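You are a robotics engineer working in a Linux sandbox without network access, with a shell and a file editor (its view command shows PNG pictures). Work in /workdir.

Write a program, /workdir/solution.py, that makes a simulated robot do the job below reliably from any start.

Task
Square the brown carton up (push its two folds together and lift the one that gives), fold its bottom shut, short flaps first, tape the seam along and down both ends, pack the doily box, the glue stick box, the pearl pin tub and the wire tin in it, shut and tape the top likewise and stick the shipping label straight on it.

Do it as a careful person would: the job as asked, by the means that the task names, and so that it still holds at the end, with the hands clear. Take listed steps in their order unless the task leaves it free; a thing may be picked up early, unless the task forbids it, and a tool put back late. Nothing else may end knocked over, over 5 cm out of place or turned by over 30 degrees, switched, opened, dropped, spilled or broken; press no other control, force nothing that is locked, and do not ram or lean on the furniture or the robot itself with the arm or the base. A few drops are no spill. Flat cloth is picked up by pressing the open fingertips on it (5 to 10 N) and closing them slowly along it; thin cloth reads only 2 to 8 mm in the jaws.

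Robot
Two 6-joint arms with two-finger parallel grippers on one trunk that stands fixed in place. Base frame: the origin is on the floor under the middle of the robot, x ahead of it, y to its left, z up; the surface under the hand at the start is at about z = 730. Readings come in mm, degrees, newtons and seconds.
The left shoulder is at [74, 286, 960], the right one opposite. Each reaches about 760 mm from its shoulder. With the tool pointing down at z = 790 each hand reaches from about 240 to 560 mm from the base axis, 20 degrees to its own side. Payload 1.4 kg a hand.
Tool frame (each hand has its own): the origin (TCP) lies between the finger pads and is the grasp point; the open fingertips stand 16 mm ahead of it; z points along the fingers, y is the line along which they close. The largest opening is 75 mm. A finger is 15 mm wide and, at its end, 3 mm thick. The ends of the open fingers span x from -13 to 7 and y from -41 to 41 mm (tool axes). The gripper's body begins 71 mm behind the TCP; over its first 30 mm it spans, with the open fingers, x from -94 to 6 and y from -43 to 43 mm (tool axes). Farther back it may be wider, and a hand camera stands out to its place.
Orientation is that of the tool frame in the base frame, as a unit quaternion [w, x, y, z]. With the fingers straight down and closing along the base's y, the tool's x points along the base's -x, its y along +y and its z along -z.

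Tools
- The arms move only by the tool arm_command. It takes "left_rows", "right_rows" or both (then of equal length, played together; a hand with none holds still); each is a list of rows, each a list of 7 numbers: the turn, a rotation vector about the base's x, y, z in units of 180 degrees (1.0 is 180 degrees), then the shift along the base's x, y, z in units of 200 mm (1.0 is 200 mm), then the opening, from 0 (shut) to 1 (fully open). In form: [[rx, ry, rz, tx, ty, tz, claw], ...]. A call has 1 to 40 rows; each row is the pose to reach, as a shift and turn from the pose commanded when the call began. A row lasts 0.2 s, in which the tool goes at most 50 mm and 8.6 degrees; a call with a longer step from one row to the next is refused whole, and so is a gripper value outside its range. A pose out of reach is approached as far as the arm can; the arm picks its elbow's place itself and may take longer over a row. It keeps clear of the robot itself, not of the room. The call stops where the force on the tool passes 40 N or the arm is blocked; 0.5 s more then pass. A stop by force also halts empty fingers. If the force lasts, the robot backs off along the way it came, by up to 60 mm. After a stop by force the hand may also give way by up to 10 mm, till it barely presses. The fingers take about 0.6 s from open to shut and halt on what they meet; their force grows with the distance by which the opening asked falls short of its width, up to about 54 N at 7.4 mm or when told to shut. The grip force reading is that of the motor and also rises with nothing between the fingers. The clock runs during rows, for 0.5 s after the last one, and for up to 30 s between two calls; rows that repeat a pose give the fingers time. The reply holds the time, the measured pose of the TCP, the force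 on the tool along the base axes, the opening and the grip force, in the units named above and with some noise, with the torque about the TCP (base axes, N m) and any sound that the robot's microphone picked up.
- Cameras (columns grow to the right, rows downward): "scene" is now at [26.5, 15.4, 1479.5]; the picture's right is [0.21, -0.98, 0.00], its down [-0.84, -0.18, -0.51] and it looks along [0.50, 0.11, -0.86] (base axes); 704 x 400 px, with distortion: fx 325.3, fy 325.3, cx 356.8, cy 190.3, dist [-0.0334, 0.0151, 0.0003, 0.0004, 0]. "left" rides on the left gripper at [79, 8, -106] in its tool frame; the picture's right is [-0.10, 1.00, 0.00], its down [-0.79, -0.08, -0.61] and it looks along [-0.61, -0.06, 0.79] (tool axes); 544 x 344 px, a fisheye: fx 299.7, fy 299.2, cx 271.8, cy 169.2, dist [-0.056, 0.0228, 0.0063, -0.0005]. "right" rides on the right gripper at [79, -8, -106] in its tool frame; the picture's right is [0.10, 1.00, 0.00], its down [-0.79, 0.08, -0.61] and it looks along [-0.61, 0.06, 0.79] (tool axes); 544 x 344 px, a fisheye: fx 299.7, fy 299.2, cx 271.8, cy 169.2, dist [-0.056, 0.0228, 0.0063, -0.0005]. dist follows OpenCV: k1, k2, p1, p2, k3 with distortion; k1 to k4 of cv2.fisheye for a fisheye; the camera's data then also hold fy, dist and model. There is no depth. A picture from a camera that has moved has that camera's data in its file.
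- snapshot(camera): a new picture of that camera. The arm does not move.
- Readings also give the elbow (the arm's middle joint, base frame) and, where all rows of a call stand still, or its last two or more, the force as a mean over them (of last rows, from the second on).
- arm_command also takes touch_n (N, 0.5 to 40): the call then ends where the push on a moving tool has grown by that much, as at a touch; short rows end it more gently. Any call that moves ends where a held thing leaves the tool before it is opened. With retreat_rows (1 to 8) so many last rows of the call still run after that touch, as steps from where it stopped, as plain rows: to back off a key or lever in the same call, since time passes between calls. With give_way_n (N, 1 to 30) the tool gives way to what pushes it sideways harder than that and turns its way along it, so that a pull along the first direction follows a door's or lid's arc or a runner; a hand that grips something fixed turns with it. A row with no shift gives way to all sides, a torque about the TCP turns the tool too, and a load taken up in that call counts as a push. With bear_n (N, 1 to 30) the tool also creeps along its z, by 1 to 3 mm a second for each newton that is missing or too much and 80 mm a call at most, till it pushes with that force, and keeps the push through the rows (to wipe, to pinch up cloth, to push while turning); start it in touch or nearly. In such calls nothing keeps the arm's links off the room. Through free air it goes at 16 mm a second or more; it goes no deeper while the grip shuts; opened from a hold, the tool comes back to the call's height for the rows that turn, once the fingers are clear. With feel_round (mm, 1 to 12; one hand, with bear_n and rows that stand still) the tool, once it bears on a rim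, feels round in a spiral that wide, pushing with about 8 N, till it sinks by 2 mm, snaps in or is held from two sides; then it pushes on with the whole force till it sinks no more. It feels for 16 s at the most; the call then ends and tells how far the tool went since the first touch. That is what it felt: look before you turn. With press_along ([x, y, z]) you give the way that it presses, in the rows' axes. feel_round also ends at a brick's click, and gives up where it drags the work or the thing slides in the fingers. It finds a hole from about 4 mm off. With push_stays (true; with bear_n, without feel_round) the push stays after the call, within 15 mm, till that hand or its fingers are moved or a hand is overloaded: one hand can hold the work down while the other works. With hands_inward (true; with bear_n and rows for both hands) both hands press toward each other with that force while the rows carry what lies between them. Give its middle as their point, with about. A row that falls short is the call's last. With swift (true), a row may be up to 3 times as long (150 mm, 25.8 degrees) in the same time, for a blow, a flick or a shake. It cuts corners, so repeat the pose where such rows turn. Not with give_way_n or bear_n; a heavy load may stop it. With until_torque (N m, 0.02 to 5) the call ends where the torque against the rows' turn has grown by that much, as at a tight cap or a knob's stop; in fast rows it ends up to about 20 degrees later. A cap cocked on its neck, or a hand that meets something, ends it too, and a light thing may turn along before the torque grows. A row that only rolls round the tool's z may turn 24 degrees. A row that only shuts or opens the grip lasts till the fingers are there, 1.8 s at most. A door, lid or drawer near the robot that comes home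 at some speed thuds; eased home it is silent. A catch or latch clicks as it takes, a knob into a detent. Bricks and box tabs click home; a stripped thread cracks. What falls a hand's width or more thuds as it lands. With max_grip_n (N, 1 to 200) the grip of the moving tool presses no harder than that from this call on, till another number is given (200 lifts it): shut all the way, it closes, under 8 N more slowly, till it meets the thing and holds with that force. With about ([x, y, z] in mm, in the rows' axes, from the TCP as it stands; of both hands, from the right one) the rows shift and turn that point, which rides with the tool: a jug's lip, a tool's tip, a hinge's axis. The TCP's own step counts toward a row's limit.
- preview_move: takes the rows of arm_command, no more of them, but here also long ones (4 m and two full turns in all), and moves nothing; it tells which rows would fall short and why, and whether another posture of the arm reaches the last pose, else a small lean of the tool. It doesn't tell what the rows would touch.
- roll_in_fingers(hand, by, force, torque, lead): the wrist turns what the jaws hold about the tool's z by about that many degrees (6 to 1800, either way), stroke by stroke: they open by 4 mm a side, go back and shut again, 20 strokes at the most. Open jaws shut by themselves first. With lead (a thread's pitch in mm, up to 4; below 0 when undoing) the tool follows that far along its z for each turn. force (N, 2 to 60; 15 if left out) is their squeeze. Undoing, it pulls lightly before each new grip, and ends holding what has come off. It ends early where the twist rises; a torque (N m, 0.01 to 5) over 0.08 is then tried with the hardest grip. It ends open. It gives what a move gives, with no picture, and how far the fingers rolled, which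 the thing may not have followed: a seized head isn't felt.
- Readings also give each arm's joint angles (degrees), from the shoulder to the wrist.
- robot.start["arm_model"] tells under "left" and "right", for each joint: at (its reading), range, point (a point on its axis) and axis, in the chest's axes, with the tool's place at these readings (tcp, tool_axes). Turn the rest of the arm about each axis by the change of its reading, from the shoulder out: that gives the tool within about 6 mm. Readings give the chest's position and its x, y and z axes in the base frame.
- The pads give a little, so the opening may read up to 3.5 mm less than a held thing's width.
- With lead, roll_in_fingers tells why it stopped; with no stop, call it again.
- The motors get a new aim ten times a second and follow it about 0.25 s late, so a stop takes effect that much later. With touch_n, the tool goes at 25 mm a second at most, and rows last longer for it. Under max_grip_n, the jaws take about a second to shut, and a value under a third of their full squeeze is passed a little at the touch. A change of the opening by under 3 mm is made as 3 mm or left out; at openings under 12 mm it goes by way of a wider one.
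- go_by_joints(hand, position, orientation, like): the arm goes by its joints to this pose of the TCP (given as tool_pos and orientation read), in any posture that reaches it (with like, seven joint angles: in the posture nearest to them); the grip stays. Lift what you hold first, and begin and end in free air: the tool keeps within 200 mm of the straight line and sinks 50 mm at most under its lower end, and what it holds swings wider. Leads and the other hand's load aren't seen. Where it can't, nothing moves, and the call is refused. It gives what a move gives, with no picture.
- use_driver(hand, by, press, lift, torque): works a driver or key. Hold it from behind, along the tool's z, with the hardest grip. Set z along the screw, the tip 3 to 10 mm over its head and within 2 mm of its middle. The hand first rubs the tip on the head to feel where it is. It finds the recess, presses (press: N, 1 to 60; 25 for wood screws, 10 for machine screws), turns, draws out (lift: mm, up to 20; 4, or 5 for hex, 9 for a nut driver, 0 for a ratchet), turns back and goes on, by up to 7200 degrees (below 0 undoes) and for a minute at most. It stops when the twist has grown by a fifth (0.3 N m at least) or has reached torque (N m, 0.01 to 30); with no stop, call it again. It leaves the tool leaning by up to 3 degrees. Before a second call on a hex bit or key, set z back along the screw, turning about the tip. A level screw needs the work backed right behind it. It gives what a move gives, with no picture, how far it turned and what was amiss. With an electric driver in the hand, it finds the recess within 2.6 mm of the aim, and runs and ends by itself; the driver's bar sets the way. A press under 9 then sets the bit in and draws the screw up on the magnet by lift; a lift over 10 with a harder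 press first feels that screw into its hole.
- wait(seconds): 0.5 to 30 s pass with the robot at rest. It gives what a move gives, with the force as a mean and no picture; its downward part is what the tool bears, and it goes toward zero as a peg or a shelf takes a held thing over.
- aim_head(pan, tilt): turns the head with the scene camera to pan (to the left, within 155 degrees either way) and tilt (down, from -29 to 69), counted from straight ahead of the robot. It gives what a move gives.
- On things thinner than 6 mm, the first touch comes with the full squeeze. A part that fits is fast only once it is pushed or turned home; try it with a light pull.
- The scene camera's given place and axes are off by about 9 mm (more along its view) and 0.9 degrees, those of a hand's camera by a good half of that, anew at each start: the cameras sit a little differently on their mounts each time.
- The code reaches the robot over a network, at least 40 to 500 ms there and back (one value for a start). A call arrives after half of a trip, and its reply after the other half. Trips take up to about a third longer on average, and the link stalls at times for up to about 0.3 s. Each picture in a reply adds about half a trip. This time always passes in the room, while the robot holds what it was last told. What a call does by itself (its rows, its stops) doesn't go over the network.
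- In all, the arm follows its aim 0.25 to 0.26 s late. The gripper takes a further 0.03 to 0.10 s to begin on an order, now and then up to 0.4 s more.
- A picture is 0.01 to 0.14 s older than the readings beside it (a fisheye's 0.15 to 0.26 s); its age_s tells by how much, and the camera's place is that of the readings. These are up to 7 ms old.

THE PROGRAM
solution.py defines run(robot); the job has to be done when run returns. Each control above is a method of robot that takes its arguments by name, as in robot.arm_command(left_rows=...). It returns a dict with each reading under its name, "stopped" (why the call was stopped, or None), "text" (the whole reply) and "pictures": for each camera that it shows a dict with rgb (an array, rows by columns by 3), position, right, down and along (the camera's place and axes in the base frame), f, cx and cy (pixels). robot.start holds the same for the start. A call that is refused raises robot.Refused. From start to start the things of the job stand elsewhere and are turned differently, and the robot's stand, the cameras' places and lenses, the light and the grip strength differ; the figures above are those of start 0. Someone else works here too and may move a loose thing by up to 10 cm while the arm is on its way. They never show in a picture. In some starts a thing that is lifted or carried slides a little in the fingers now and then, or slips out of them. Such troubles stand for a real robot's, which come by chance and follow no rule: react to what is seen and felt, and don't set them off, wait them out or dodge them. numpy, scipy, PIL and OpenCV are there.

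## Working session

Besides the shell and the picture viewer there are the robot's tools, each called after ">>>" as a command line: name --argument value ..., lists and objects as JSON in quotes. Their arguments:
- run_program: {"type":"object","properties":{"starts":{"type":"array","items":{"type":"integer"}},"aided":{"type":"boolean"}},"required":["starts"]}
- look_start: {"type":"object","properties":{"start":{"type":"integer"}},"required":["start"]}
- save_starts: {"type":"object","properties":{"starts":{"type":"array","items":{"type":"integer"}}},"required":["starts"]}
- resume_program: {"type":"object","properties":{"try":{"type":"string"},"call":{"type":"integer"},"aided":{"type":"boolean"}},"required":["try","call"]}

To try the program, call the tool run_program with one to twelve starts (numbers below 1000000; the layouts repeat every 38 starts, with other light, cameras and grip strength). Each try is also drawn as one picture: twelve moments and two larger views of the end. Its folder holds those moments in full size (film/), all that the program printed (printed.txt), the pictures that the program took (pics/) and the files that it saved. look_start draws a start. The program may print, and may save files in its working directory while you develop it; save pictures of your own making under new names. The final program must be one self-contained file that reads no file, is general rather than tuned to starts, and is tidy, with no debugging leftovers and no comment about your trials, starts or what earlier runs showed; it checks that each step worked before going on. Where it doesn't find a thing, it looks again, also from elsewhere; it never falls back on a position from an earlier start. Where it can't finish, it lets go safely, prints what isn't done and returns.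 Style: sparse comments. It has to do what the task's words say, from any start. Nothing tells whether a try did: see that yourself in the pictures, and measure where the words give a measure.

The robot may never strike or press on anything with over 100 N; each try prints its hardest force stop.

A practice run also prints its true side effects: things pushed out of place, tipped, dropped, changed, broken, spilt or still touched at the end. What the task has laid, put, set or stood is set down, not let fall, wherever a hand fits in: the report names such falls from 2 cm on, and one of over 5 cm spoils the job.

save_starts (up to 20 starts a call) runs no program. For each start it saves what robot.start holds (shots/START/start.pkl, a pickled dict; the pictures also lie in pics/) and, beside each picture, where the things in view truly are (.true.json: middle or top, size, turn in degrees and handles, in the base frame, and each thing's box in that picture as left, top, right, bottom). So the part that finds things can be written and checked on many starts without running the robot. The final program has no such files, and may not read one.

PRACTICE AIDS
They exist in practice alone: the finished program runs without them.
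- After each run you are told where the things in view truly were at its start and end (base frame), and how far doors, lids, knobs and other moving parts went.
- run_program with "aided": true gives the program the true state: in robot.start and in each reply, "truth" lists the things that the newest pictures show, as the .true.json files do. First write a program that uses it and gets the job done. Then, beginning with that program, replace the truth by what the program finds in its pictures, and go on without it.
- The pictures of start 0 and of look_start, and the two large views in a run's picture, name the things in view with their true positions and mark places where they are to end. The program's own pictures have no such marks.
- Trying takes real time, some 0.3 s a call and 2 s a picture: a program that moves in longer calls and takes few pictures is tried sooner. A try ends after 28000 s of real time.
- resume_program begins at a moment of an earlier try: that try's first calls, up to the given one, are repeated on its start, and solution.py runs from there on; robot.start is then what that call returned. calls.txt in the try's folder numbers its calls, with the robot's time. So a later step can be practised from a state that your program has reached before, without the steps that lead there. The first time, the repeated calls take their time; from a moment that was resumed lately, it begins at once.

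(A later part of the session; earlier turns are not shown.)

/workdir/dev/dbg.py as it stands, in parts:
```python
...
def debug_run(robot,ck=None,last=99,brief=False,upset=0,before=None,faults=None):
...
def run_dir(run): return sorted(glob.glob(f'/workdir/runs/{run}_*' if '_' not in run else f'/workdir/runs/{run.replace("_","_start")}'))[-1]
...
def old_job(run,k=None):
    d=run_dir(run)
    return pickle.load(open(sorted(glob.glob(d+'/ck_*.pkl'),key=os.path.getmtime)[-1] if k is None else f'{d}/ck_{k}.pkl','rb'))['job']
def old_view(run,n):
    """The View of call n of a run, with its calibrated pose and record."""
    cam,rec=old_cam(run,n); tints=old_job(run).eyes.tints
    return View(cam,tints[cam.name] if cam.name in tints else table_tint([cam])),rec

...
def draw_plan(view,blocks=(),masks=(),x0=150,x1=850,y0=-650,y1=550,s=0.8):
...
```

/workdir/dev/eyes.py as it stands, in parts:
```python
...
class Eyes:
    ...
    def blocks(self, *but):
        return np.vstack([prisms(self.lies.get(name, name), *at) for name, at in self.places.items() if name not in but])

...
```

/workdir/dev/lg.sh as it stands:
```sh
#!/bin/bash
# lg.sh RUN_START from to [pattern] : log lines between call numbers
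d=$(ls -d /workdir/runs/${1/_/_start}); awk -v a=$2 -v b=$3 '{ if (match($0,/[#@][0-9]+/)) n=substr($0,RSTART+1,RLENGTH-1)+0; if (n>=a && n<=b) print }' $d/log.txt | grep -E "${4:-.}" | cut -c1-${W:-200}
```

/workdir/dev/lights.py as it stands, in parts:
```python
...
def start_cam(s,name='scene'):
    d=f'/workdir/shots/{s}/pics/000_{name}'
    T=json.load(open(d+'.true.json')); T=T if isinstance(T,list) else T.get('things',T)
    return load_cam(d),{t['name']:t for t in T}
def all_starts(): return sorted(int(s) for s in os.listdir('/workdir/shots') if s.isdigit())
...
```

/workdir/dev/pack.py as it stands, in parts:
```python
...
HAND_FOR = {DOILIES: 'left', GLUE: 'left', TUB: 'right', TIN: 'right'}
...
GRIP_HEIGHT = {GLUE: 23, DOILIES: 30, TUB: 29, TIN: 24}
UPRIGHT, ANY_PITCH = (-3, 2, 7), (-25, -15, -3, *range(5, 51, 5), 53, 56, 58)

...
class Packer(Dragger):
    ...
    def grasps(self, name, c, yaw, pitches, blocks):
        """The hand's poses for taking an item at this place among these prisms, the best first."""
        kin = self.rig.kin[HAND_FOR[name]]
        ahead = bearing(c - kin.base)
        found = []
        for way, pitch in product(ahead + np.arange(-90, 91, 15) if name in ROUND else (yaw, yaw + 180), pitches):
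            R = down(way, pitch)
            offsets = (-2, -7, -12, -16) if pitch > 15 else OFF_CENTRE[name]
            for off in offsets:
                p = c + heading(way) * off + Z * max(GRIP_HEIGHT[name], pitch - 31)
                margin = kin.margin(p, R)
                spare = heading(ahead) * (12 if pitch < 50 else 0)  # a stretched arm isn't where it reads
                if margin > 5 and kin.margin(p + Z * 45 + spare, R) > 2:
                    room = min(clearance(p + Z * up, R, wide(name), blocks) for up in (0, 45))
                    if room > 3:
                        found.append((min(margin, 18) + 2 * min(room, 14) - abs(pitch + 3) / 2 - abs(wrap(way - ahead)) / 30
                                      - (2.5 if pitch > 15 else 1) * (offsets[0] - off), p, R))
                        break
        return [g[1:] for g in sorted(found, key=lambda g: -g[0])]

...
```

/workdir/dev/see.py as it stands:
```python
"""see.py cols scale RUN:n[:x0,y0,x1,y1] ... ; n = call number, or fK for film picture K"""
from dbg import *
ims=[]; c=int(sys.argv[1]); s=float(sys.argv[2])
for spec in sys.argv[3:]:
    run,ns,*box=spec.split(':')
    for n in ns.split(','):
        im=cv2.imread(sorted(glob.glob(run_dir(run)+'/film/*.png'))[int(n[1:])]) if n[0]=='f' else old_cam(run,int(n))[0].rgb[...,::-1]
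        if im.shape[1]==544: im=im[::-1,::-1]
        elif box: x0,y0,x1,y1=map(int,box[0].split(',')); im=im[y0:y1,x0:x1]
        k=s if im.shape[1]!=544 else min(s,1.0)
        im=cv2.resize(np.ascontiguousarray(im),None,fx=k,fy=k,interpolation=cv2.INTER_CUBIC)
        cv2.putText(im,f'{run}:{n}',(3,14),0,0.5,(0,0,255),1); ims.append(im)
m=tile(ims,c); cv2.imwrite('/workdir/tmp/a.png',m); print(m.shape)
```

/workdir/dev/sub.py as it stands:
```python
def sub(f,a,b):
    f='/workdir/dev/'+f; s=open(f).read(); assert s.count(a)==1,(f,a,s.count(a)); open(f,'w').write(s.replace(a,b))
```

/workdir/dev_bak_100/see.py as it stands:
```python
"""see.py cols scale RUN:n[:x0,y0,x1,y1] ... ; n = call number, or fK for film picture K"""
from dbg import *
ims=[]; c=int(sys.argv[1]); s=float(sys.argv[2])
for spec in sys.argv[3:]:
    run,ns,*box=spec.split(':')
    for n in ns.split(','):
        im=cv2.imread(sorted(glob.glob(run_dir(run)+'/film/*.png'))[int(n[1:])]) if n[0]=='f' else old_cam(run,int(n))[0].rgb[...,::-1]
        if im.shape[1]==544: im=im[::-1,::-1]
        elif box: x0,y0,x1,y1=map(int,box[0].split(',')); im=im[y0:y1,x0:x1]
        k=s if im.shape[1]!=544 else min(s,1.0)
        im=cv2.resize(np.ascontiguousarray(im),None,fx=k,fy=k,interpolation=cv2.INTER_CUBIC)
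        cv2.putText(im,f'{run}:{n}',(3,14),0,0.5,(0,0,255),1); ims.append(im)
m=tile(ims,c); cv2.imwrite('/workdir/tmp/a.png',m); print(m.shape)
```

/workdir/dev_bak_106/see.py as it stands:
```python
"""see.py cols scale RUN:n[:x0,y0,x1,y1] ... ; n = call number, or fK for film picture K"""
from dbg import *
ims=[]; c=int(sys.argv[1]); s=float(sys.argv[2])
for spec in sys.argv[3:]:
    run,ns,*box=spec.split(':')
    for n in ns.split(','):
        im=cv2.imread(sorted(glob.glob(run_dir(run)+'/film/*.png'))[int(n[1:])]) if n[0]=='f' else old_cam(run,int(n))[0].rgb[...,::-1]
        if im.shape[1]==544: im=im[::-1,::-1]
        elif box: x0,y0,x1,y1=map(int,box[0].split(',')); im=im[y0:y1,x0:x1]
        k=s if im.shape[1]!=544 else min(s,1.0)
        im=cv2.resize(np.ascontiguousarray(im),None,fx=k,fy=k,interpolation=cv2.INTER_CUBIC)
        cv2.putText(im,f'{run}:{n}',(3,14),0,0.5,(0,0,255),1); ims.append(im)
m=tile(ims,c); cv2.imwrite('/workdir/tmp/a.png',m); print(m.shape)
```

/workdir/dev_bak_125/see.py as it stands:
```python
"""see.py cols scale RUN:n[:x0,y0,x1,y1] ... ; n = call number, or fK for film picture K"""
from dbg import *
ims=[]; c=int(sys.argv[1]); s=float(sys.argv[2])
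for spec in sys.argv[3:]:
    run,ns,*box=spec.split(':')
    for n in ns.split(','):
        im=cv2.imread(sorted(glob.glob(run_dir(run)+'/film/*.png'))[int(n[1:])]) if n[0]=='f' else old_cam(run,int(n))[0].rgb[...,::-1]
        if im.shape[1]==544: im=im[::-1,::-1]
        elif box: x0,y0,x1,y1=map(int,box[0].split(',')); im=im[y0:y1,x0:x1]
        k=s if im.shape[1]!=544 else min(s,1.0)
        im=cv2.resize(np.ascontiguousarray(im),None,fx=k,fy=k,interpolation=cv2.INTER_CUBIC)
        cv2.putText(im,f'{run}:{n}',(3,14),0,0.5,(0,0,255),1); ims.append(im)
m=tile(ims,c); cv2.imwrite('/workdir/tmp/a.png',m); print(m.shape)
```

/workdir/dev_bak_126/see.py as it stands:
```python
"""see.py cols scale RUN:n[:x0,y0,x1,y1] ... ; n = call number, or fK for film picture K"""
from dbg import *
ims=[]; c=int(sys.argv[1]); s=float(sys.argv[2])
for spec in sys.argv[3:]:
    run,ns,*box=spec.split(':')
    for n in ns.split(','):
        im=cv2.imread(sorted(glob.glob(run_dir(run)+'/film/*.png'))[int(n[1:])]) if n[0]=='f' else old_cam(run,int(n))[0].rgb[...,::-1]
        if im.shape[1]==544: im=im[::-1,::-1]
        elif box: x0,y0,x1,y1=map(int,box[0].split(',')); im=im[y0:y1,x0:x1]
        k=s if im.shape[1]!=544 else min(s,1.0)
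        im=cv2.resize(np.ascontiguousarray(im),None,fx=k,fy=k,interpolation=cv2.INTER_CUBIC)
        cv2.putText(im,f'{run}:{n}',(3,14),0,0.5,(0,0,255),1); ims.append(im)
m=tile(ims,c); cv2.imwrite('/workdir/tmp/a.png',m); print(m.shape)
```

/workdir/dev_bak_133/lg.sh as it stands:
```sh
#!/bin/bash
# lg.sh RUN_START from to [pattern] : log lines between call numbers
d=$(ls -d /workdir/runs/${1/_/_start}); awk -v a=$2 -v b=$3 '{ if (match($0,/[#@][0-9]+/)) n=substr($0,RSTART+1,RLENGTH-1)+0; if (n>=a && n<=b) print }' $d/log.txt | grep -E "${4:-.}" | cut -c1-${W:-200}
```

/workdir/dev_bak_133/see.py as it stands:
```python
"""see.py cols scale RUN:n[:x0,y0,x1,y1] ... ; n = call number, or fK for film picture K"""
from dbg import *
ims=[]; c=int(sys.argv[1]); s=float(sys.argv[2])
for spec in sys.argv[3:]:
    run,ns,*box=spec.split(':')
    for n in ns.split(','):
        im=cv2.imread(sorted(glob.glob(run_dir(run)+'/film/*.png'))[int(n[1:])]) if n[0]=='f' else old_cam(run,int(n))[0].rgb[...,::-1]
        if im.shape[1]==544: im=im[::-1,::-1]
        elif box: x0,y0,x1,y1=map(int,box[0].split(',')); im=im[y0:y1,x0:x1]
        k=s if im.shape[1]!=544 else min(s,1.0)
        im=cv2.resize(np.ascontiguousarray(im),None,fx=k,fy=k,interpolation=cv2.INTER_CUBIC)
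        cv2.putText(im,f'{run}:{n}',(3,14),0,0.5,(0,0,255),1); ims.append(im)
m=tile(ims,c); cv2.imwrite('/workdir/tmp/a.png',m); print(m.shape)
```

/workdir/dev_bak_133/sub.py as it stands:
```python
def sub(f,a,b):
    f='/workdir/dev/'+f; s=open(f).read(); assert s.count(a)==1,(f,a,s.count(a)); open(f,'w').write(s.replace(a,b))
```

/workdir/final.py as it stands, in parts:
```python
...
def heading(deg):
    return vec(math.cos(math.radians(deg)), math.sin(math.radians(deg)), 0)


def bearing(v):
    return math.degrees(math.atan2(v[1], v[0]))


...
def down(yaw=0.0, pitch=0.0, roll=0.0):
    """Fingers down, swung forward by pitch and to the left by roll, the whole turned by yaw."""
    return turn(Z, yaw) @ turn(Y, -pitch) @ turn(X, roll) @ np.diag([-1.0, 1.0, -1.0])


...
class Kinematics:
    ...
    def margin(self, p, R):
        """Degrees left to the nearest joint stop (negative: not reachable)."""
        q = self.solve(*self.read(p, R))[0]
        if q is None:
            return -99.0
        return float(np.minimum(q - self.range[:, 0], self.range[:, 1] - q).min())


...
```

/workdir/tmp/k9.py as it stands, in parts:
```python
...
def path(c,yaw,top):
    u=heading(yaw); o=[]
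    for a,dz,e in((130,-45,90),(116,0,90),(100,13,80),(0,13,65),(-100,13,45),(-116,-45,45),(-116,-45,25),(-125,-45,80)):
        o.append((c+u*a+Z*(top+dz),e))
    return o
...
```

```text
truly, at the end (base frame, mm): brown carton middle [474.0, -16.0, 777.0], turned -53.0 degrees; glue stick box middle [441.0, -20.0, 748.0], turned -51.0 degrees; shipping label middle [397.0, -70.0, 825.0], turned -145.0 degrees; doily ruffle middle [249.0, 539.0, 769.0], turned 31.0 degrees; doily ruffle middle [167.0, 523.0, 769.0], turned -16.0 degrees; ribbon bow middle [355.0, 559.0, 762.0], turned 101.0 degrees; doily ruffle middle [233.0, 623.0, 769.0], turned -110.0 degrees; pick board middle [241.0, 581.0, 743.0], turned -79.0 degrees; doily ruffle middle [316.0, 639.0, 769.0], turned -63.0 degrees; doily ruffle middle [151.0, 607.0, 769.0], turned -157.0 degrees; teal tape gun middle [462.0, -454.0, 759.0], turned 19.0 degrees; label feeder middle [571.0, 281.0, 767.0], turned -73.0 degrees; brown carton back wall middle [363.0, -108.0, 777.0], turned to 92.7 degrees (shut 90.0, open 0.0); brown carton back top flap middle [392.0, -86.0, 823.0], turned to 90.1 degrees (shut 90.0, open 0.0); brown carton right top flap middle [457.0, -116.0, 819.0], turned to 90.7 degrees (shut 90.0, open 0.0); brown carton right wall middle [480.0, -143.0, 777.0], turned to 87.3 degrees (shut 90.0, open 0.0)
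truly, parts that move: brown carton left bottom flap turns from 90 (shut) to 0 (open) degrees: 0 at the start, -5.2 to 97.3 on the way, 89.7 at the end; brown carton front bottom flap turns from 90 (shut) to 0 (open) degrees: 0 at the start, -0.5 to 90.3 on the way, 90 at the end; brown carton left wall turns from 90 (shut) to 0 (open) degrees: 2 at the start, 2 to 135 on the way, 87.3 at the end; brown carton back bottom flap turns from 90 (shut) to 0 (open) degrees: 0 at the start, -1.3 to 90.3 on the way, 90 at the end; brown carton left top flap turns from 90 (shut) to 0 (open) degrees: 0 at the start, -5.6 to 96.2 on the way, 89.8 at the end; brown carton front top flap turns from 90 (shut) to 0 (open) degrees: 0 at the start, -1.4 to 90.3 on the way, 90.2 at the end; brown carton back top flap turns from 90 (shut) to 0 (open) degrees: 0 at the start, -1.1 to 90.4 on the way, 90.1 at the end; brown carton back wall turns from 90 (shut) to 0 (open) degrees: 178 at the start, 45 to 178 on the way, 92.7 at the end
@273 taped [1.0, 1.0, 1.0] 0.3s
@498 taped [1.0, 1.0, 1.0] 0.2s
  ~ label -3.366455078125 1.0191020313942751
== done call 550 t1032 c[474, -16, 777] y-53 t90 bbf=90 btf=90 fbf=90 ftf=90 lbf=90 ltf=90 lw=87 rbf=90 rtf=91 | doily -16,-5,23 y9 t0 | glue -20,43,18 y2 t0 | pearl 5,4,56 y20 t0 | wire -50,-2,52 y-62 t0 | shipping -7,-22,95 y88 t0

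start 4052: the program ran to its end; ended at 984 s after 534 calls; force stops 0; side effects: none; picture: runs/135_start4052/film.png
truly, at the start (base frame, mm): brown carton middle [342.0, -72.0, 732.0], turned -60.0 degrees; doily box middle [477.0, 101.0, 746.0], turned -173.0 degrees; brown carton inside top [308.0, -92.0, 803.0], turned -60.0 degrees; glue stick box middle [312.0, 208.0, 741.0], turned 116.0 degrees; pearl pin tub middle [567.0, -272.0, 747.0], turned -71.0 degrees; wire tin middle [630.0, -340.0, 743.0], turned -62.0 degrees; shipping label middle [488.0, 291.0, 805.0], turned -117.0 degrees; brown carton left top flap middle [394.0, -8.0, 738.0], turned to 0.0 degrees (shut 90.0, open 0.0); brown carton left wall middle [327.0, -46.0, 738.0], turned to 2.0 degrees (shut 90.0, open 0.0); brown carton front top flap middle [413.0, -32.0, 732.0], turned to 0.0 degrees (shut 90.0, open 0.0); teal tape gun middle [444.0, -456.0, 759.0], turned 17.0 degrees; brown carton left bottom flap middle [260.0, -84.0, 738.0], turned to 0.0 degrees (shut 90.0, open 0.0); brown carton front bottom flap middle [271.0, -112.0, 732.0], turned to 0.0 degrees (shut 90.0, open 0.0); label feeder middle [511.0, 280.0, 767.0], turned -117.0 degrees; brown carton back top flap middle [482.0, -154.0, 741.0], turned to 0.0 degrees (shut 90.0, open 0.0); brown carton back wall middle [411.0, -194.0, 741.0], turned to 178.0 degrees (shut 90.0, open 0.0)
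truly, at the end (base frame, mm): shipping label middle [393.0, -72.0, 825.0], turned -147.0 degrees; doily ruffle middle [214.0, 504.0, 769.0], turned 31.0 degrees; ribbon bow middle [320.0, 524.0, 762.0], turned 101.0 degrees; doily ruffle middle [132.0, 488.0, 769.0], turned -16.0 degrees; doily ruffle middle [280.0, 604.0, 769.0], turned -63.0 degrees; doily ruffle middle [198.0, 588.0, 769.0], turned -110.0 degrees; pick board middle [206.0, 546.0, 743.0], turned -79.0 degrees; teal tape gun middle [444.0, -457.0, 759.0], turned 16.0 degrees; label feeder middle [511.0, 280.0, 767.0], turned -117.0 degrees; brown carton right top flap middle [445.0, -118.0, 819.0], turned to 90.6 degrees (shut 90.0, open 0.0); brown carton back wall middle [352.0, -103.0, 777.0], turned to 92.7 degrees (shut 90.0, open 0.0); brown carton back top flap middle [382.0, -84.0, 823.0], turned to 90.1 degrees (shut 90.0, open 0.0); brown carton right wall middle [466.0, -147.0, 777.0], turned to 87.3 degrees (shut 90.0, open 0.0)
truly, parts that move: brown carton left top flap turns from 90 (shut) to 0 (open) degrees: 0 at the start, -5.3 to 97.2 on the way, 89.8 at the end; brown carton left wall turns from 90 (shut) to 0 (open) degrees: 2 at the start, 2 to 135 on the way, 87.3 at the end; brown carton front top flap turns from 90 (shut) to 0 (open) degrees: 0 at the start, -1.3 to 90.4 on the way, 90.2 at the end; brown carton left bottom flap turns from 90 (shut) to 0 (open) degrees: 0 at the start, -4.8 to 97.3 on the way, 89.7 at the end; brown carton front bottom flap turns from 90 (shut) to 0 (open) degrees: 0 at the start, -0.4 to 90.4 on the way, 90 at the end; brown carton back top flap turns from 90 (shut) to 0 (open) degrees: 0 at the start, -1.4 to 90.4 on the way, 90.1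 at the end; brown carton back wall turns from 90 (shut) to 0 (open) degrees: 178 at the start, 45 to 178 on the way, 92.7 at the end; brown carton right bottom flap turns from 90 (shut) to 0 (open) degrees: -0 at the start, -0 to 158.3 on the way, 89.7 at the end
@270 taped [1.0, 1.0, 1.0] 0.3s
@484 taped [1.0, 1.0, 1.0] 0.3s
  ~ label -0.7957229614257812 1.0171398891966759
== done call 534 t984 c[470, -20, 777] y-57 t90 bbf=90 btf=90 fbf=90 ftf=90 lbf=90 ltf=90 lw=87 rbf=90 rtf=91 | doily -21,-5,23 y6 t0 | glue -15,50,18 y5 t0 | pearl 1,2,56 y23 t0 | wire -51,-6,52 y84 t0 | shipping -2,-21,95 y-90 t0

start 4053: the program ran to its end; ended at 1028 s after 545 calls; force stops 0; side effects: none; picture: runs/135_start4053/film.png
truly, at the start (base frame, mm): brown carton middle [410.0, -97.0, 732.0], turned -79.0 degrees; doily box middle [505.0, 123.0, 746.0], turned 43.0 degrees; brown carton inside top [371.0, -105.0, 803.0], turned -79.0 degrees; glue stick box middle [398.0, 264.0, 741.0], turned -5.0 degrees; pearl pin tub middle [648.0, -321.0, 747.0], turned -146.0 degrees; wire tin middle [765.0, -383.0, 743.0], turned 48.0 degrees; shipping label middle [585.0, 237.0, 805.0], turned -90.0 degrees; doily ruffle middle [320.0, 468.0, 769.0], turned 31.0 degrees; doily ruffle middle [304.0, 553.0, 769.0], turned -110.0 degrees; doily ruffle middle [386.0, 569.0, 769.0], turned -63.0 degrees; ribbon bow middle [426.0, 489.0, 762.0], turned 101.0 degrees; doily ruffle middle [238.0, 452.0, 769.0], turned -16.0 degrees; pick board middle [312.0, 510.0, 743.0], turned -79.0 degrees; doily ruffle middle [221.0, 537.0, 769.0], turned -157.0 degrees; teal tape gun middle [542.0, -521.0, 759.0], turned 21.0 degrees; brown carton right bottom flap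 middle [366.0, -279.0, 734.0], turned to -0.0 degrees (shut 90.0, open 0.0)
truly, at the end (base frame, mm): brown carton middle [470.0, -14.0, 777.0], turned -53.0 degrees; doily box middle [383.0, -45.0, 753.0], turned 128.0 degrees; glue stick box middle [433.0, -17.0, 748.0], turned -51.0 degrees; shipping label middle [392.0, -67.0, 825.0], turned -144.0 degrees; doily ruffle middle [238.0, 452.0, 769.0], turned -16.0 degrees; doily ruffle middle [320.0, 468.0, 769.0], turned 31.0 degrees; doily ruffle middle [221.0, 537.0, 769.0], turned -157.0 degrees; doily ruffle middle [304.0, 553.0, 769.0], turned -110.0 degrees; ribbon bow middle [426.0, 489.0, 762.0], turned 101.0 degrees; pick board middle [312.0, 510.0, 743.0], turned -79.0 degrees; doily ruffle middle [386.0, 569.0, 769.0], turned -63.0 degrees; teal tape gun middle [539.0, -522.0, 759.0], turned 23.0 degrees; brown carton back wall middle [358.0, -105.0, 777.0], turned to 92.7 degrees (shut 90.0, open 0.0); brown carton back top flap middle [387.0, -84.0, 823.0], turned to 90.1 degrees (shut 90.0, open 0.0); brown carton right top flap middle [452.0, -114.0, 819.0], turned to 89.8 degrees (shut 90.0, open 0.0); brown carton right wall middle [475.0, -141.0, 777.0], turned to 87.3 degrees (shut 90.0, open 0.0)
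truly, parts that move: brown carton right bottom flap turns from 90 (shut) to 0 (open) degrees: -0 at the start, -0 to 158.8 on the way, 89.7 at the end; brown carton back bottom flap turns from 90 (shut) to 0 (open) degrees: 0 at the start, -1.4 to 90.3 on the way, 90 at the end; brown carton left wall turns from 90 (shut) to 0 (open) degrees: 2 at the start, 2 to 135 on the way, 87.3 at the end; brown carton left top flap turns from 90 (shut) to 0 (open) degrees: 0 at the start, -5.2 to 96.5 on the way, 89.8 at the end; brown carton left bottom flap turns from 90 (shut) to 0 (open) degrees: 0 at the start, -5.2 to 97.5 on the way, 89.7 at the end; brown carton front top flap turns from 90 (shut) to 0 (open) degrees: 0 at the start, -1.3 to 90.3 on the way, 90.2 at the end; brown carton front bottom flap turns from 90 (shut) to 0 (open) degrees: 0 at the start, 0 to 90.4 on the way, 90 at the end; brown carton back wall turns from 90 (shut) to 0 (open) degrees: 178 at the start, 45 to 178 on the way, 92.7 at the end
!! #72 Upset the doily box has moved confirm:137<take:58
@283 taped [1.0, 1.0, 1.0] 0.3s
@495 taped [1.0, 1.0, 1.0] 0.3s
  ~ label -1.0230331420898438 0.9836680517082179
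== done call 545 t1027 c[470, -14, 777] y-53 t90 bbf=90 btf=90 fbf=90 ftf=90 lbf=90 ltf=90 lw=87 rbf=90 rtf=90 | doily -31,-16,23 y1 t0 | glue -23,40,18 y2 t0 | pearl 5,-1,56 y-32 t0 | wire -48,-6,52 y-28 t0 | shipping -8,-23,95 y89 t0

start 4054: the program ran to its end; ended at 558 s after 311 calls; force stops 0; side effects: none; picture: runs/135_start4054/film.png
truly, at the start (base frame, mm): brown carton middle [389.0, 5.0, 732.0], turned -64.0 degrees; doily box middle [395.0, 240.0, 746.0], turned -17.0 degrees; brown carton inside top [353.0, -13.0, 803.0], turned -64.0 degrees; glue stick box middle [474.0, 403.0, 741.0], turned -164.0 degrees; pearl pin tub middle [652.0, -204.0, 747.0], turned 102.0 degrees; wire tin middle [779.0, -335.0, 743.0], turned 157.0 degrees; shipping label middle [593.0, 317.0, 805.0], turned -88.0 degrees; brown carton left top flap middle [445.0, 66.0, 738.0], turned to 0.0 degrees (shut 90.0, open 0.0); brown carton left wall middle [375.0, 32.0, 738.0], turned to 2.0 degrees (shut 90.0, open 0.0); brown carton front top flap middle [462.0, 40.0, 732.0], turned to 0.0 degrees (shut 90.0, open 0.0); brown carton left bottom flap middle [306.0, -2.0, 738.0], turned to 0.0 degrees (shut 90.0, open 0.0); brown carton front bottom flap middle [316.0, -31.0, 732.0], turned to 0.0 degrees (shut 90.0, open 0.0); teal tape gun middle [513.0, -411.0, 759.0], turned 22.0 degrees; label feeder middle [619.0, 318.0, 767.0], turned -88.0 degrees; brown carton right bottom flap middle [394.0, -182.0, 734.0], turned to -0.0 degrees (shut 90.0, open 0.0); brown carton back top flap middle [523.0, -85.0, 741.0], turned to 0.0 degrees (shut 90.0, open 0.0)
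truly, at the end (base frame, mm): brown carton middle [407.0, 49.0, 777.0], turned -45.0 degrees; doily box middle [326.0, 3.0, 753.0], turned -45.0 degrees; brown carton inside top [356.0, -2.0, 738.0], turned -45.0 degrees; glue stick box middle [372.0, 38.0, 748.0], turned 135.0 degrees; pearl pin tub middle [493.0, -273.0, 747.0], turned 97.0 degrees; wire tin middle [779.0, -335.0, 743.0], turned 157.0 degrees; shipping label middle [593.0, 317.0, 805.0], turned -88.0 degrees; doily ruffle middle [285.0, 574.0, 769.0], turned 31.0 degrees; doily ruffle middle [202.0, 558.0, 769.0], turned -16.0 degrees; ribbon bow middle [390.0, 595.0, 762.0], turned 101.0 degrees; doily ruffle middle [268.0, 659.0, 769.0], turned -110.0 degrees; doily ruffle middle [186.0, 643.0, 769.0], turned -157.0 degrees; pick board middle [277.0, 617.0, 743.0], turned -79.0 degrees; doily ruffle middle [351.0, 675.0, 769.0], turned -63.0 degrees; teal tape gun middle [523.0, -423.0, 759.0], turned 56.0 degrees; brown carton left top flap middle [286.0, 67.0, 855.0], turned to 0.0 degrees (shut 90.0, open 0.0)
truly, parts that move: brown carton left top flap turns from 90 (shut) to 0 (open) degrees: 0 at the start, 0 to 0 on the way, 0 at the end; brown carton left wall turns from 90 (shut) to 0 (open) degrees: 2 at the start, 2 to 135 on the way, 87.3 at the end; brown carton front top flap turns from 90 (shut) to 0 (open) degrees: 0 at the start, -1.3 to 2.3 on the way, 0.8 at the end; brown carton left bottom flap turns from 90 (shut) to 0 (open) degrees: 0 at the start, -5.1 to 96.9 on the way, 89.8 at the end; brown carton front bottom flap turns from 90 (shut) to 0 (open) degrees: 0 at the start, -0.4 to 90.5 on the way, 90.2 at the end; brown carton right bottom flap turns from 90 (shut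) to 0 (open) degrees: -0 at the start, -0 to 162.1 on the way, 89.8 at the end; brown carton back top flap turns from 90 (shut) to 0 (open) degrees: 0 at the start, -0.6 to 1.7 on the way, 0.6 at the end; brown carton back bottom flap turns from 90 (shut) to 0 (open) degrees: 0 at the start, -1.3 to 90.4 on the way, 90.1 at the end
@244 taped [1.0, 1.0, 1.0] 0.3s
!! #311 Stuck the wire tin can't be brought into the carton pack:244<attempt:15
STUCK in 9 packing the wire tin c[407, 49, 777] y-45 t90 bbf=90 fbf=90 lbf=90 lw=87 rbf=90 | doily -28,-18,23 y0 t4 | glue -20,39,18 y0 t0
```

```bash
cd /workdir/dev; grep -v "^  #\|^  ~\|carton \[\|expect" ../runs/135_start4054/log.txt | cut -c1-170 | grep -i "tin\|tub\|==\|spot\|drag\|parking" | head -50; cat > /tmp/t10.py <<'E'
import sys; sys.path.insert(0,'/workdir/dev')
from dbg import *
job=old_job('135_4054',9); e=job.eyes; print({k:(v[0][:2].round(),round(v[1])) for k,v in e.places.items()})
V=pickle.load(open(run_dir('135_4054')+'/views.pkl','rb')); n=max(V); v,_=old_view('135_4054',n)
cv2.imwrite('/workdir/tmp/a.png',draw_plan(v,[(e.blocks(),(0,0,255))],[(e.extent,(0,255,0))],x1=950))
k=job.rig.kin['right']; c=e.places[TIN][0]; print(np.linalg.norm((c-k.base)[:2]))
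for pitch in (50,53,56,58,62,66,70,75):
    R=down(bearing(c-k.base),pitch); print(pitch,[round(k.margin(c+heading(bearing(c-k.base))*off+Z*max(24,pitch-31),R)) for off in (-2,-16)],[round(k.margin(c+Z*26-R[:,2]*16+heading(bearing(c-k.base))*off,R)) for off in (0,-13)])
E
python3 /tmp/t10.py
```

```text
== 0 finding the things call 0 t0 | c[389, 5, 732] y-64 t0 lw=2
@66 locate pearl pin tub worth 0.88 [ 656.3 -201.2    0. ] err [4.3 2.8] 0.0 0.0s
@66 locate wire tin worth 0.85 [ 785.2 -332.6    0. ] err [6.2 2.4] 0.0 0.0s
== 1 squaring the carton up call 66 t79 | c[389, 5, 732] y-64 t0 lw=2
@68 locate pearl pin tub worth 0.88 [ 656.3 -201.2    0. ] err [4.3 2.8] 0.0 0.0s
@68 locate wire tin worth 0.85 [ 784.6 -332.6    0. ] err [5.6 2.4] 0.0 0.0s
@79 locate pearl pin tub worth 0.88 [ 656.4 -201.1    0. ] err [4.4 2.9] 0.0 0.0s
@79 locate wire tin worth 0.85 [ 785.2 -332.7    0. ] err [6.2 2.3] 0.0 0.0s
== 2 standing the carton up call 98 t147 | c[393, -18, 732] y-91 t0 lw=82
== 3 folding the bottom shut call 111 t174 | c[345, -97, 846] y-45 t90 lw=78
== 4 getting the tape gun ready call 148 t244 | c[356, -108, 846] y-44 t90 bbf=50 fbf=53 ftf=2 lbf=89 lw=87 rbf=92
@149 parking ((array([ 527.9, -415.9,  730. ]), 56), (array([-60., -17.,   1.]), array([[-0.8,  0. ,  0.6],
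@150 locate pearl pin tub worth 0.88 [ 656.3 -201.3    0. ] err [4.3 2.7] 0.0 0.0s
@150 locate wire tin worth 0.85 [ 785.8 -332.8    0. ] err [6.8 2.2] 0.0 0.0s
@151 locate pearl pin tub worth 0.88 [ 656.4 -201.2    0. ] err [4.4 2.8] 0.0 0.0s
@154 confirm pearl pin tub  err [2.  3.5] 0.0
@158 spot (array([ 492., -272.,  730.]), 3.6820125135784796, 25) 0.2s
@165 locate wire tin worth 0.85 [ 785.8 -332.7    0. ] err [6.8 2.3] 0.0 0.0s
@166 locate wire tin worth 0.85 [ 785.8 -332.7    0. ] err [6.8 2.3] 0.0 0.0s
== 5 taping the bottom call 181 t299 | c[356, -108, 846] y-44 t90 bbf=50 fbf=53 ftf=2 lbf=89 lw=87 rbf=92
== 6 turning the carton over call 244 t432 | c[354, -111, 846] y-43 t90 bbf=90 fbf=90 ftf=2 lbf=90 lw=87 rbf=92
== 7 packing the glue stick box call 268 t484 | c[406, 47, 777] y-45 t90 bbf=90 fbf=90 lbf=90 lw=87 rbf=90
== 8 packing the doily box call 288 t522 | c[406, 47, 777] y-45 t90 bbf=90 fbf=90 lbf=90 lw=87 rbf=90 | glue -21,40,18 y0 t0
== 9 packing the wire tin call 308 t557 | c[407, 49, 777] y-45 t90 bbf=90 fbf=90 lbf=90 lw=87 rbf=90 | doily -28,-18,23 y0 t4 | glue -20,39,18 y0 t0
@310 locate wire tin worth 0.85 [ 785.8 -332.8    0. ] err [6.8 2.2] 0.0 0.0s
@311 locate wire tin worth 0.85 [ 785.8 -332.7    0. ] err [6.8 2.3] 0.0 0.0s
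@311 drag_plan None 0.3s
@311 drag_plan None 0.3s
@311 drag_plan None 0.3s
@311 drag_plan None 0.3s
@311 drag_plan None 5.1s
@311 drag_plan None 5.1s
@311 drag_plan None 5.3s
@311 drag_plan None 5.6s
!! #311 Stuck the wire tin can't be brought into the carton pack:244<attempt:15
STUCK in 9 packing the wire tin c[407, 49, 777] y-45 t90 bbf=90 fbf=90 lbf=90 lw=87 rbf=90 | doily -28,-18,23 y0 t4 | glue -20,39,18 y0 t0
{'tape gun': (array([ 528., -416.]), 56), 'shipping label': (array([595., 321.]), -87), 'poster': (array([702.,  -2.]), 10), 'pearl pin tub': (array([ 492., -272.]), 4), 'wire tin': (array([ 786., -333.]), 0), 'carton': (array([364.,  -3.]), -45)}
726.5084648425398
50 [-99, -99] [-99, -99]
53 [-99, -99] [-99, -99]
56 [-99, -99] [-99, 11]
58 [-99, 0] [-99, 18]
62 [-99, 17] [15, 27]
66 [11, 25] [24, 33]
70 [20, 31] [29, 38]
75 [26, 36] [34, 40]
```

View /workdir/tmp/a.png

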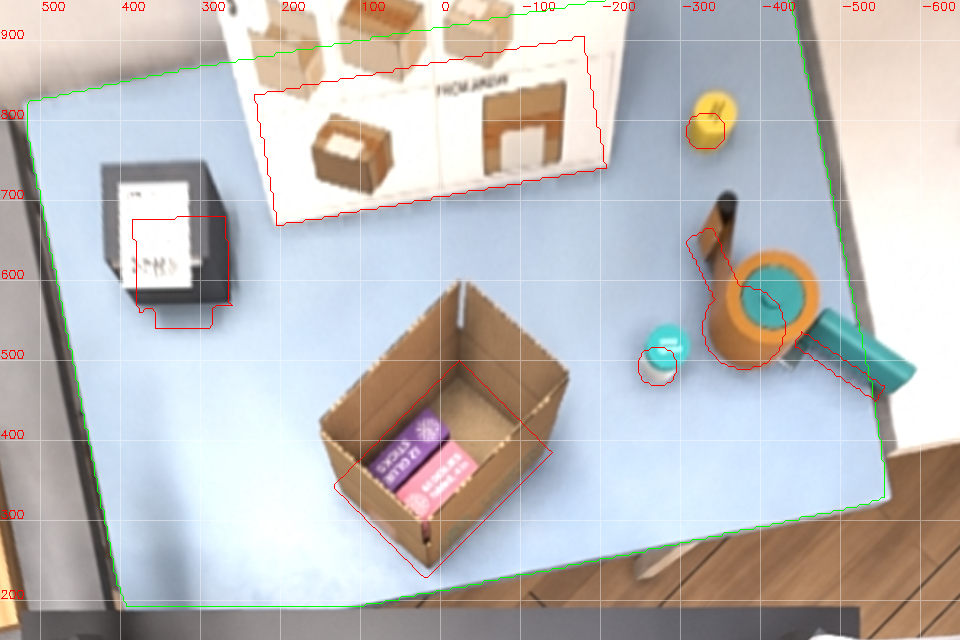

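```bash
cd /workdir/dev; python3 - <<'E'
from sub import sub
sub('pack.py',"*range(5, 51, 5), 53, 56, 58)","*range(5, 51, 5), 53, 56, 58, 60, 62)")
sub('pack.py',"Z * max(GRIP_HEIGHT[name], pitch - 31)","Z * max(GRIP_HEIGHT[name], np.interp(pitch, (31, 58, 60, 62), (0, 27, 29.5, 34.5)))")
sub('pack.py',"""                                      - (2.5 if pitch > 15 else 1) * (offsets[0] - off), p, R))""","""                                      - (2.5 if pitch > 15 else 1) * (offsets[0] - off) - 4 * max(0, pitch - 58), p, R))""")
E
cat > /tmp/t11.py <<'E'
import sys; sys.path.insert(0,'/workdir/dev')
from lights import *
o={n:{} for n in SIZE}
for s in all_starts():
    T=start_cam(s)[1]
    for n in SIZE:
        if n in T: o[n].setdefault(s%38,[]).append(round(np.linalg.norm(vec(*T[n]['centre'][:2])-(60,300 if HAND_FOR[n]=='left' else -300))))
for n in SIZE: print(n,sorted(((max(v),min(v),k) for k,v in o[n].items()),reverse=True)[:6])
job=old_job('135_4054',4); e=job.eyes; k=job.rig.kin['right']; c0=e.places[TIN][0]
for dx in (-14,-7,0,5,10,15):
    c=c0+X*dx; w=job.grasps(TIN,c,0,ANY_PITCH,e.blocks(TIN))
    print(dx,[(round(math.degrees(math.acos(-R[2,2]))),(p-c).round()) for p,R in w[:2]])
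E
python3 /tmp/t11.py; grep "^==" ../runs/135_start4054/log.txt | sed -n 5p | cut -c1-60; W=210 ./lg.sh 135_4050 255 322 "~|HEARD|!!|draw|take_gun|confirm" | cut -c1-200 | tail -42
```

```text
doily box [(620, 620, 3), (559, 559, 14), (479, 479, 25), (462, 462, 24), (449, 449, 2), (435, 435, 37)]
glue stick box [(667, 667, 3), (586, 586, 14), (458, 458, 30), (458, 458, 13), (444, 444, 28), (432, 432, 37)]
pearl pin tub [(714, 714, 1), (643, 643, 6), (640, 640, 28), (634, 634, 13), (630, 630, 35), (611, 611, 16)]
wire tin [(728, 728, 2), (720, 720, 26), (716, 716, 16), (710, 710, 25), (703, 703, 35), (699, 699, 37)]
-14 [(58, array([-7.,  0., 27.])), (60, array([-2.,  0., 30.]))]
-7 [(62, array([-2.,  0., 34.])), (58, array([-12.,   1.,  27.]))]
0 [(62, array([-7.,  0., 34.])), (60, array([-16.,   1.,  30.]))]
5 [(62, array([-12.,   1.,  34.]))]
10 []
15 []
== 4 getting the tape gun ready call 148 t244 | c[356, -108,
  #255 take_gun:95<tape_seam:190  R [ 438.6 -521.   837.5] F[ 0.2  0.2 -1.1] o0.0  stopped in row 5 (right hand): the held thing left the tool; the commanded pose is now the measured one 
!! #255 Upset stopped in row 5 (right hand): the held thing left the tool; the commanded pose is now the measured one take_gun:95<tape_seam:190
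  #256 withdraw:26<attempt:18 {'seconds': 1.5} L [ 280.5  407.  1002.3] F[-0.4  0.2 -0.8] o0.0 R [ 438.4 -521.   836.9] F[-0.4 -1.1  0.2] o0.0   
  #257 withdraw:37<attempt:18 {'max_grip_n': 200} L [ 281.2  407.6 1002.3] F[0.6 0.  0.4] o11.9 R [ 437.6 -521.7  836.8] F[-0.2  1.   0. ] o11.9   
  #258 withdraw:38<attempt:18  L [ 281.2  407.6 1002.2] F[ 0.5 -0.2  0.9] o11.9 R [ 432.  -528.3  890.1] F[ 3.2 -3.4 -0.5] o11.9   
  #259 withdraw:40<attempt:18  R [ 267.8 -439.2  997.9] F[ 0.3 -1.9  0.8] o11.9   
  #264 take_gun:81<tape_seam:190  R [ 443.8 -536.1  814.4] F[0.1 0.3 0. ] o70.0   
  #265 view:37<confirm:128 {'seconds': 0.5} L [ 281.2  407.6 1002.2] F[ 0.5 -0.1 -0.1] o11.9 R [ 443.7 -536.   814.5] F[ 0.3 -0.1  0.7] o70.0   
@266 confirm tape gun  err [0.9 0.1] -0.4
  #267 take_gun:84<tape_seam:190 {'touch_n': 15} R [ 439.  -536.5  759.5] F[-0.5  0.3  1.4] o54.9   
  #268 take_gun:85<tape_seam:190 {'touch_n': 15} R [ 441.3 -538.4  757.8] F[-3.4  3.8  1.3] o54.9   
  #269 take_gun:88<tape_seam:190 {'max_grip_n': 200} R [ 441.8 -538.   757.3] F[-0.8  1.7 -1.4] o21.7   
  #270 take_gun:95<tape_seam:190  R [ 443.4 -537.7  828.2] F[-0.2  0.3 -4.6] o21.7   
  #280 draw:170<tape:181  L [365.9  -7.6 907.5] F[-4.8  4.5 17.8] o54.6 R [ 542.7 -184.7 1021.5] F[ 6.3 -6.  -2.8] o21.7   
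  ~ wall [103.3  -3.  -52.4] 8.698256213162509
  #281 HEARD rip draw:170<tape:184
  #281 draw:170<tape:184  L [364.4  -7.1 905.9] F[-3.2  3.  18.9] o54.6 R [ 503.5 -144.9 1105.2] F[-0.9 -1.  -5.7] o21.7   
  #282 HEARD rip draw:170<tape:186
  #282 draw:170<tape:186  L [364.5  -7.1 905.8] F[-1.9  3.4 18.5] o54.6 R [ 471.  -113.6 1094.9] F[ 0.6 -0.8  4.8] o21.7   
  ~ top [71.8 -4.5  6.2] [ 0.6 -0.8  4.8]
  #283 HEARD rip draw:170<tape:190
  #283 draw:170<tape:190  L [364.5  -7.2 905.8] F[-3.   3.9 18.3] o54.6 R [ 426.   -69.5 1095.6] F[2.1 0.1 1.5] o21.7   
  #289 HEARD rip, rip, rip, rip draw:170<tape:197
  #289 draw:170<tape:197  L [419.7  31.6 900.6] F[-1.1  2.8 17. ] o0.0 R [ 305.3   48.3 1081.1] F[ 0.2 -1.5  1.8] o21.7   
  #290 HEARD rip draw:170<tape:199
  #290 draw:170<tape:199  L [419.7  31.5 900.6] F[-0.8  2.3 16.9] o0.0 R [ 229.8  123.4 1008.5] F[ 0.7  0.9 -3.4] o21.7   
  #291 HEARD rip draw:170<tape:201
  #291 draw:170<tape:201  L [417.3  31.5 899.7] F[ 3.  -0.7 18.1] o0.0 R [ 237.2  114.5 1008.2] F[-5.1  5.1 -2.2] o21.7   
  #292 draw:170<tape:202  L [417.3  31.5 899.7] F[ 2.5 -0.4 18.1] o0.0 R [236.8 115.4 974.3] F[-4.1  3.5 -2.2] o21.7   
  ~ left wall [-113.5   -3.   -54.1] -5.375811575651359 -4.24114234794763
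  #293 draw:170<tape:206  L [417.5  31.1 899.9] F[ 0.7  0.8 18.2] o0.0 R [249.7 104.4 990. ] F[-3.7  5.6 -4.5] o21.7   
  #294 HEARD snap draw:170<tape:206
  #294 draw:170<tape:206  L [417.5  31.  899.9] F[ 0.8  0.4 17.8] o0.0 R [ 261.1   92.1 1002.4] F[-3.5  4.7 -3.4] o21.7   
  #295 draw:170<tape:206  L [417.5  31.  899.9] F[ 1.1  1.3 18.4] o0.0 R [ 272.7   80.3 1014.2] F[-4.3  6.2 -3.7] o21.7   
  #296 draw:170<tape:206  L [417.6  30.9 900. ] F[ 1.3  0.1 17.6] o0.0 R [ 287.6   69.5 1022.9] F[-4.7  2.8 -2.2] o21.7   
  #297 draw:170<tape:207  L [418.8  30.1 900.6] F[-0.5  1.6 16.9] o0.0 R [ 268.5   86.9 1021. ] F[ 0.  -1.6 -4.8] o21.7   
!! #321 Upset the tape doesn't run along the whole seam and down both ends tape_seam:196<attempt:15
  #322 withdraw:26<attempt:18 {'seconds': 1.5} L [ 279.4  407.1 1002.8] F[1.  0.7 0.2] o74.9 R [ 268.8 -438.9  998.2] F[1.6 0.3 0.5] o73.8   
```

```bash
cd /workdir/dev; grep -h "locate wire tin\|confirm wire" ../runs/132_start4030/log.txt | head -7 | cut -c1-120; grep -h "take:" ../runs/132_start4030/log.txt | cut -c1-150 | sed -n 1,24p | grep " R \[[67]"; python3 - <<'E'
from dbg import *
V=pickle.load(open(run_dir('135_4050')+'/views.pkl','rb')); print([(n,r['name']) for n,r in V.items() if 300<n<390])
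E
```

```text
@66 locate wire tin worth 0.82 [ 791.  -328.9    0. ] err [  3.  -13.9] 0.0 0.0s
@68 locate wire tin worth 0.82 [ 790.9 -328.8    0. ] err [  2.9 -13.8] 0.0 0.0s
@79 locate wire tin worth 0.82 [ 790.9 -328.4    0. ] err [  2.9 -13.4] 0.0 0.0s
@151 locate wire tin worth 0.82 [ 792.1 -329.1    0. ] err [  4.1 -14.1] 0.0 0.0s
@166 locate wire tin worth 0.82 [ 792.1 -329.2    0. ] err [  4.1 -14.2] 0.0 0.0s
@169 confirm wire tin  err [  3.9 -13.9] 0.0
@332 locate wire tin worth 0.86 [ 417.6 -322.4    0. ] err [ 1.6 -9.4] 0.0 0.0s
[(310, 'scene'), (311, 'scene'), (314, 'left'), (319, 'right'), (325, 'scene'), (326, 'scene'), (327, 'scene'), (330, 'right'), (337, 'scene'), (374, 'scene'), (375, 'scene'), (378, 'left'), (383, 'right'), (386, 'scene'), (388, 'scene')]
```

```bash
cd /workdir/dev; sed -n '/^@166 locate wire/,/^@17[5-9]/p' ../runs/132_start4030/log.txt | cut -c1-160 | head -12; python3 see.py 2 1 135_4050:314,378
```

```text
@166 locate wire tin worth 0.82 [ 792.1 -329.2    0. ] err [  4.1 -14.2] 0.0 0.0s
  #167 take:55<relocate:138  R [ 775.  -319.6  812.4] F[ 5.5 -0.5 -1.5] o73.8   
  #168 view:37<confirm:123 {'seconds': 0.5} L [269.4 405.1 996.4] F[-0.3 -0.1  0. ] o0.0 R [ 774.7 -319.7  811.4] F[ 1.8 -0.1 -0.6] o73.8   
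@169 confirm wire tin  err [  3.9 -13.9] 0.0
  #170 take:60<relocate:138 {'touch_n': 12} R [ 776.1 -317.6  767.1] F[-4.5 -0.6  1. ] o73.8   
  #171 take:64<relocate:138 {'max_grip_n': 7} R [ 776.2 -317.6  767.3] F[-3.3  0.4  0.6] o50.3   
  #172 take:65<relocate:138 {'max_grip_n': 18} R [ 776.2 -317.7  767.3] F[-3.3  0.1  0.6] o49.8   
  #173 take:71<relocate:138  R [ 773.4 -317.3  787.5] F[ 6.5 -1.  -2.3] o49.8   
@173 spot (array([ 412., -320.,  730.]), -3.2690968775281317, 75) 0.2s
  #174 set_down:121<relocate:140  R [ 394.3 -312.5  775. ] F[0.  1.1 2.1] o49.8   
  #175 set_down:122<relocate:140 {'touch_n': 6} R [ 399.7 -312.5  763.9] F[-1.1 -0.9  4.2] o49.8   
  #176 set_down:123<relocate:140 {'max_grip_n': 200} R [ 399.4 -312.8  763.9] F[ 0.2 -0.1 -1.3] o72.8   
(344, 1088, 3)
```

View /workdir/tmp/a.png

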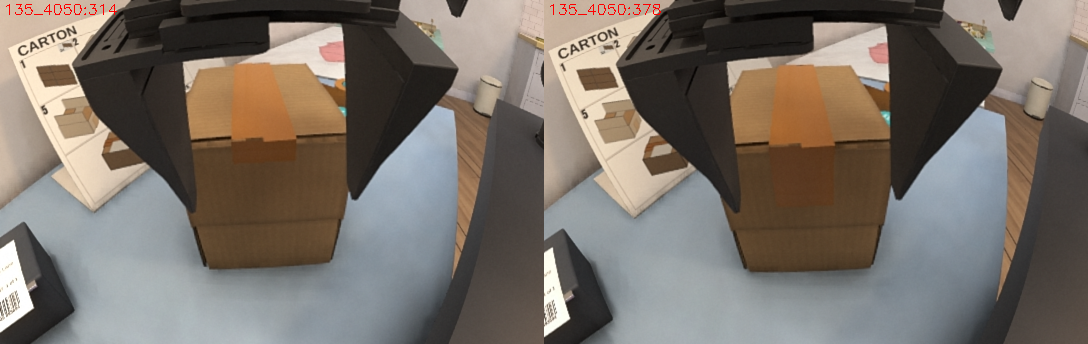

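```bash
cd /workdir/dev; python3 - <<'E'
from sub import sub
sub('pack.py',"offsets = (-2, -7, -12, -16) if","offsets = (-2, -7, -12, -16, -20, -24) if")
E
cat > /workdir/solution.py <<'E'
import sys; sys.path.insert(0,'/workdir/dev')
from dbg import *
def run(robot): debug_run(robot,'135_4054/4',last=4)
E
```

```text
(no output)
```

>>> resume_program --try "135_start4054" --call 148 --aided true

```text
start 4054: the program ran to its end; ended at 462 s after 118 calls; force stops 0; side effects: none; picture: runs/136_start4054/film.png
truly, at the start (base frame, mm): brown carton middle [389.0, 5.0, 732.0], turned -64.0 degrees; doily box middle [395.0, 240.0, 746.0], turned -17.0 degrees; brown carton inside top [353.0, -13.0, 803.0], turned -64.0 degrees; glue stick box middle [474.0, 403.0, 741.0], turned -164.0 degrees; pearl pin tub middle [652.0, -204.0, 747.0], turned 102.0 degrees; wire tin middle [779.0, -335.0, 743.0], turned 157.0 degrees; shipping label middle [593.0, 317.0, 805.0], turned -88.0 degrees; brown carton left top flap middle [445.0, 66.0, 738.0], turned to 0.0 degrees (shut 90.0, open 0.0); brown carton left wall middle [375.0, 32.0, 738.0], turned to 2.0 degrees (shut 90.0, open 0.0); brown carton front top flap middle [462.0, 40.0, 732.0], turned to 0.0 degrees (shut 90.0, open 0.0); brown carton left bottom flap middle [306.0, -2.0, 738.0], turned to 0.0 degrees (shut 90.0, open 0.0); brown carton front bottom flap middle [316.0, -31.0, 732.0], turned to 0.0 degrees (shut 90.0, open 0.0); teal tape gun middle [513.0, -411.0, 759.0], turned 22.0 degrees; label feeder middle [619.0, 318.0, 767.0], turned -88.0 degrees; brown carton right bottom flap middle [394.0, -182.0, 734.0], turned to -0.0 degrees (shut 90.0, open 0.0);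 brown carton back top flap middle [523.0, -85.0, 741.0], turned to 0.0 degrees (shut 90.0, open 0.0)
truly, at the end (base frame, mm): brown carton middle [356.0, -108.0, 846.0], turned -44.0 degrees; doily box middle [395.0, 240.0, 746.0], turned -17.0 degrees; brown carton inside top [406.0, -56.0, 886.0], turned -44.0 degrees; glue stick box middle [474.0, 403.0, 741.0], turned -164.0 degrees; pearl pin tub middle [492.0, -274.0, 747.0], turned 97.0 degrees; wire tin middle [773.0, -331.0, 743.0], turned 160.0 degrees; shipping label middle [593.0, 317.0, 805.0], turned -88.0 degrees; doily ruffle middle [285.0, 574.0, 769.0], turned 31.0 degrees; doily ruffle middle [202.0, 558.0, 769.0], turned -16.0 degrees; ribbon bow middle [390.0, 595.0, 762.0], turned 101.0 degrees; doily ruffle middle [268.0, 659.0, 769.0], turned -110.0 degrees; doily ruffle middle [186.0, 643.0, 769.0], turned -157.0 degrees; pick board middle [277.0, 617.0, 743.0], turned -79.0 degrees; doily ruffle middle [351.0, 675.0, 769.0], turned -63.0 degrees; teal tape gun middle [525.0, -424.0, 759.0], turned 56.0 degrees; brown carton front bottom flap middle [376.0, -87.0, 914.0], turned to 52.6 degrees (shut 90.0, open 0.0)
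truly, parts that move: brown carton left top flap turns from 90 (shut) to 0 (open) degrees: 0 at the start, 0 to 0 on the way, 0 at the end; brown carton left wall turns from 90 (shut) to 0 (open) degrees: 2 at the start, 2 to 135 on the way, 87.3 at the end; brown carton front top flap turns from 90 (shut) to 0 (open) degrees: 0 at the start, 0 to 1.8 on the way, 1.7 at the end; brown carton left bottom flap turns from 90 (shut) to 0 (open) degrees: 0 at the start, -5.1 to 96.9 on the way, 88.7 at the end; brown carton front bottom flap turns from 90 (shut) to 0 (open) degrees: 0 at the start, -0.4 to 90.5 on the way, 52.6 at the end; brown carton right bottom flap turns from 90 (shut) to 0 (open) degrees: -0 at the start, -0 to 162.1 on the way, 92 at the end; brown carton back top flap turns from 90 (shut) to 0 (open) degrees: 0 at the start, 0 to 1.7 on the way, 0.5 at the end; brown carton back wall turns from 90 (shut) to 0 (open) degrees: 178 at the start, 45 to 178 on the way, 92.7 at the end
== 4 getting the tape gun ready call 148 t0 | c[356, -108, 846] y-44 t90 bbf=50 fbf=53 ftf=2 lbf=89 lw=87 rbf=92
  #185 pick:71<take:60 {'max_grip_n': 18} R [ 777.7 -335.9  768.5] F[1.1 0.3 0.2] o29.1  stopped in row 2 (right hand): the held thing left the tool; the commanded pose is now the measured one 
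!! #186 Upset the wire tin isn't in the fingers pick:73<take:60
  #216 pick:77<take:60  R [ 777.5 -330.9  787.6] F[-2.6 -0.4  1.2] o19.2  stopped in row 3 (right hand): the held thing left the tool; the commanded pose is now the measured one 
!! #216 Upset stopped in row 3 (right hand): the held thing left the tool; the commanded pose is now the measured one pick:77<take:60
== 5 taping the bottom call 266 t461 | c[356, -108, 846] y-44 t90 bbf=50 fbf=53 ftf=2 lbf=89 lw=87 rbf=92
```

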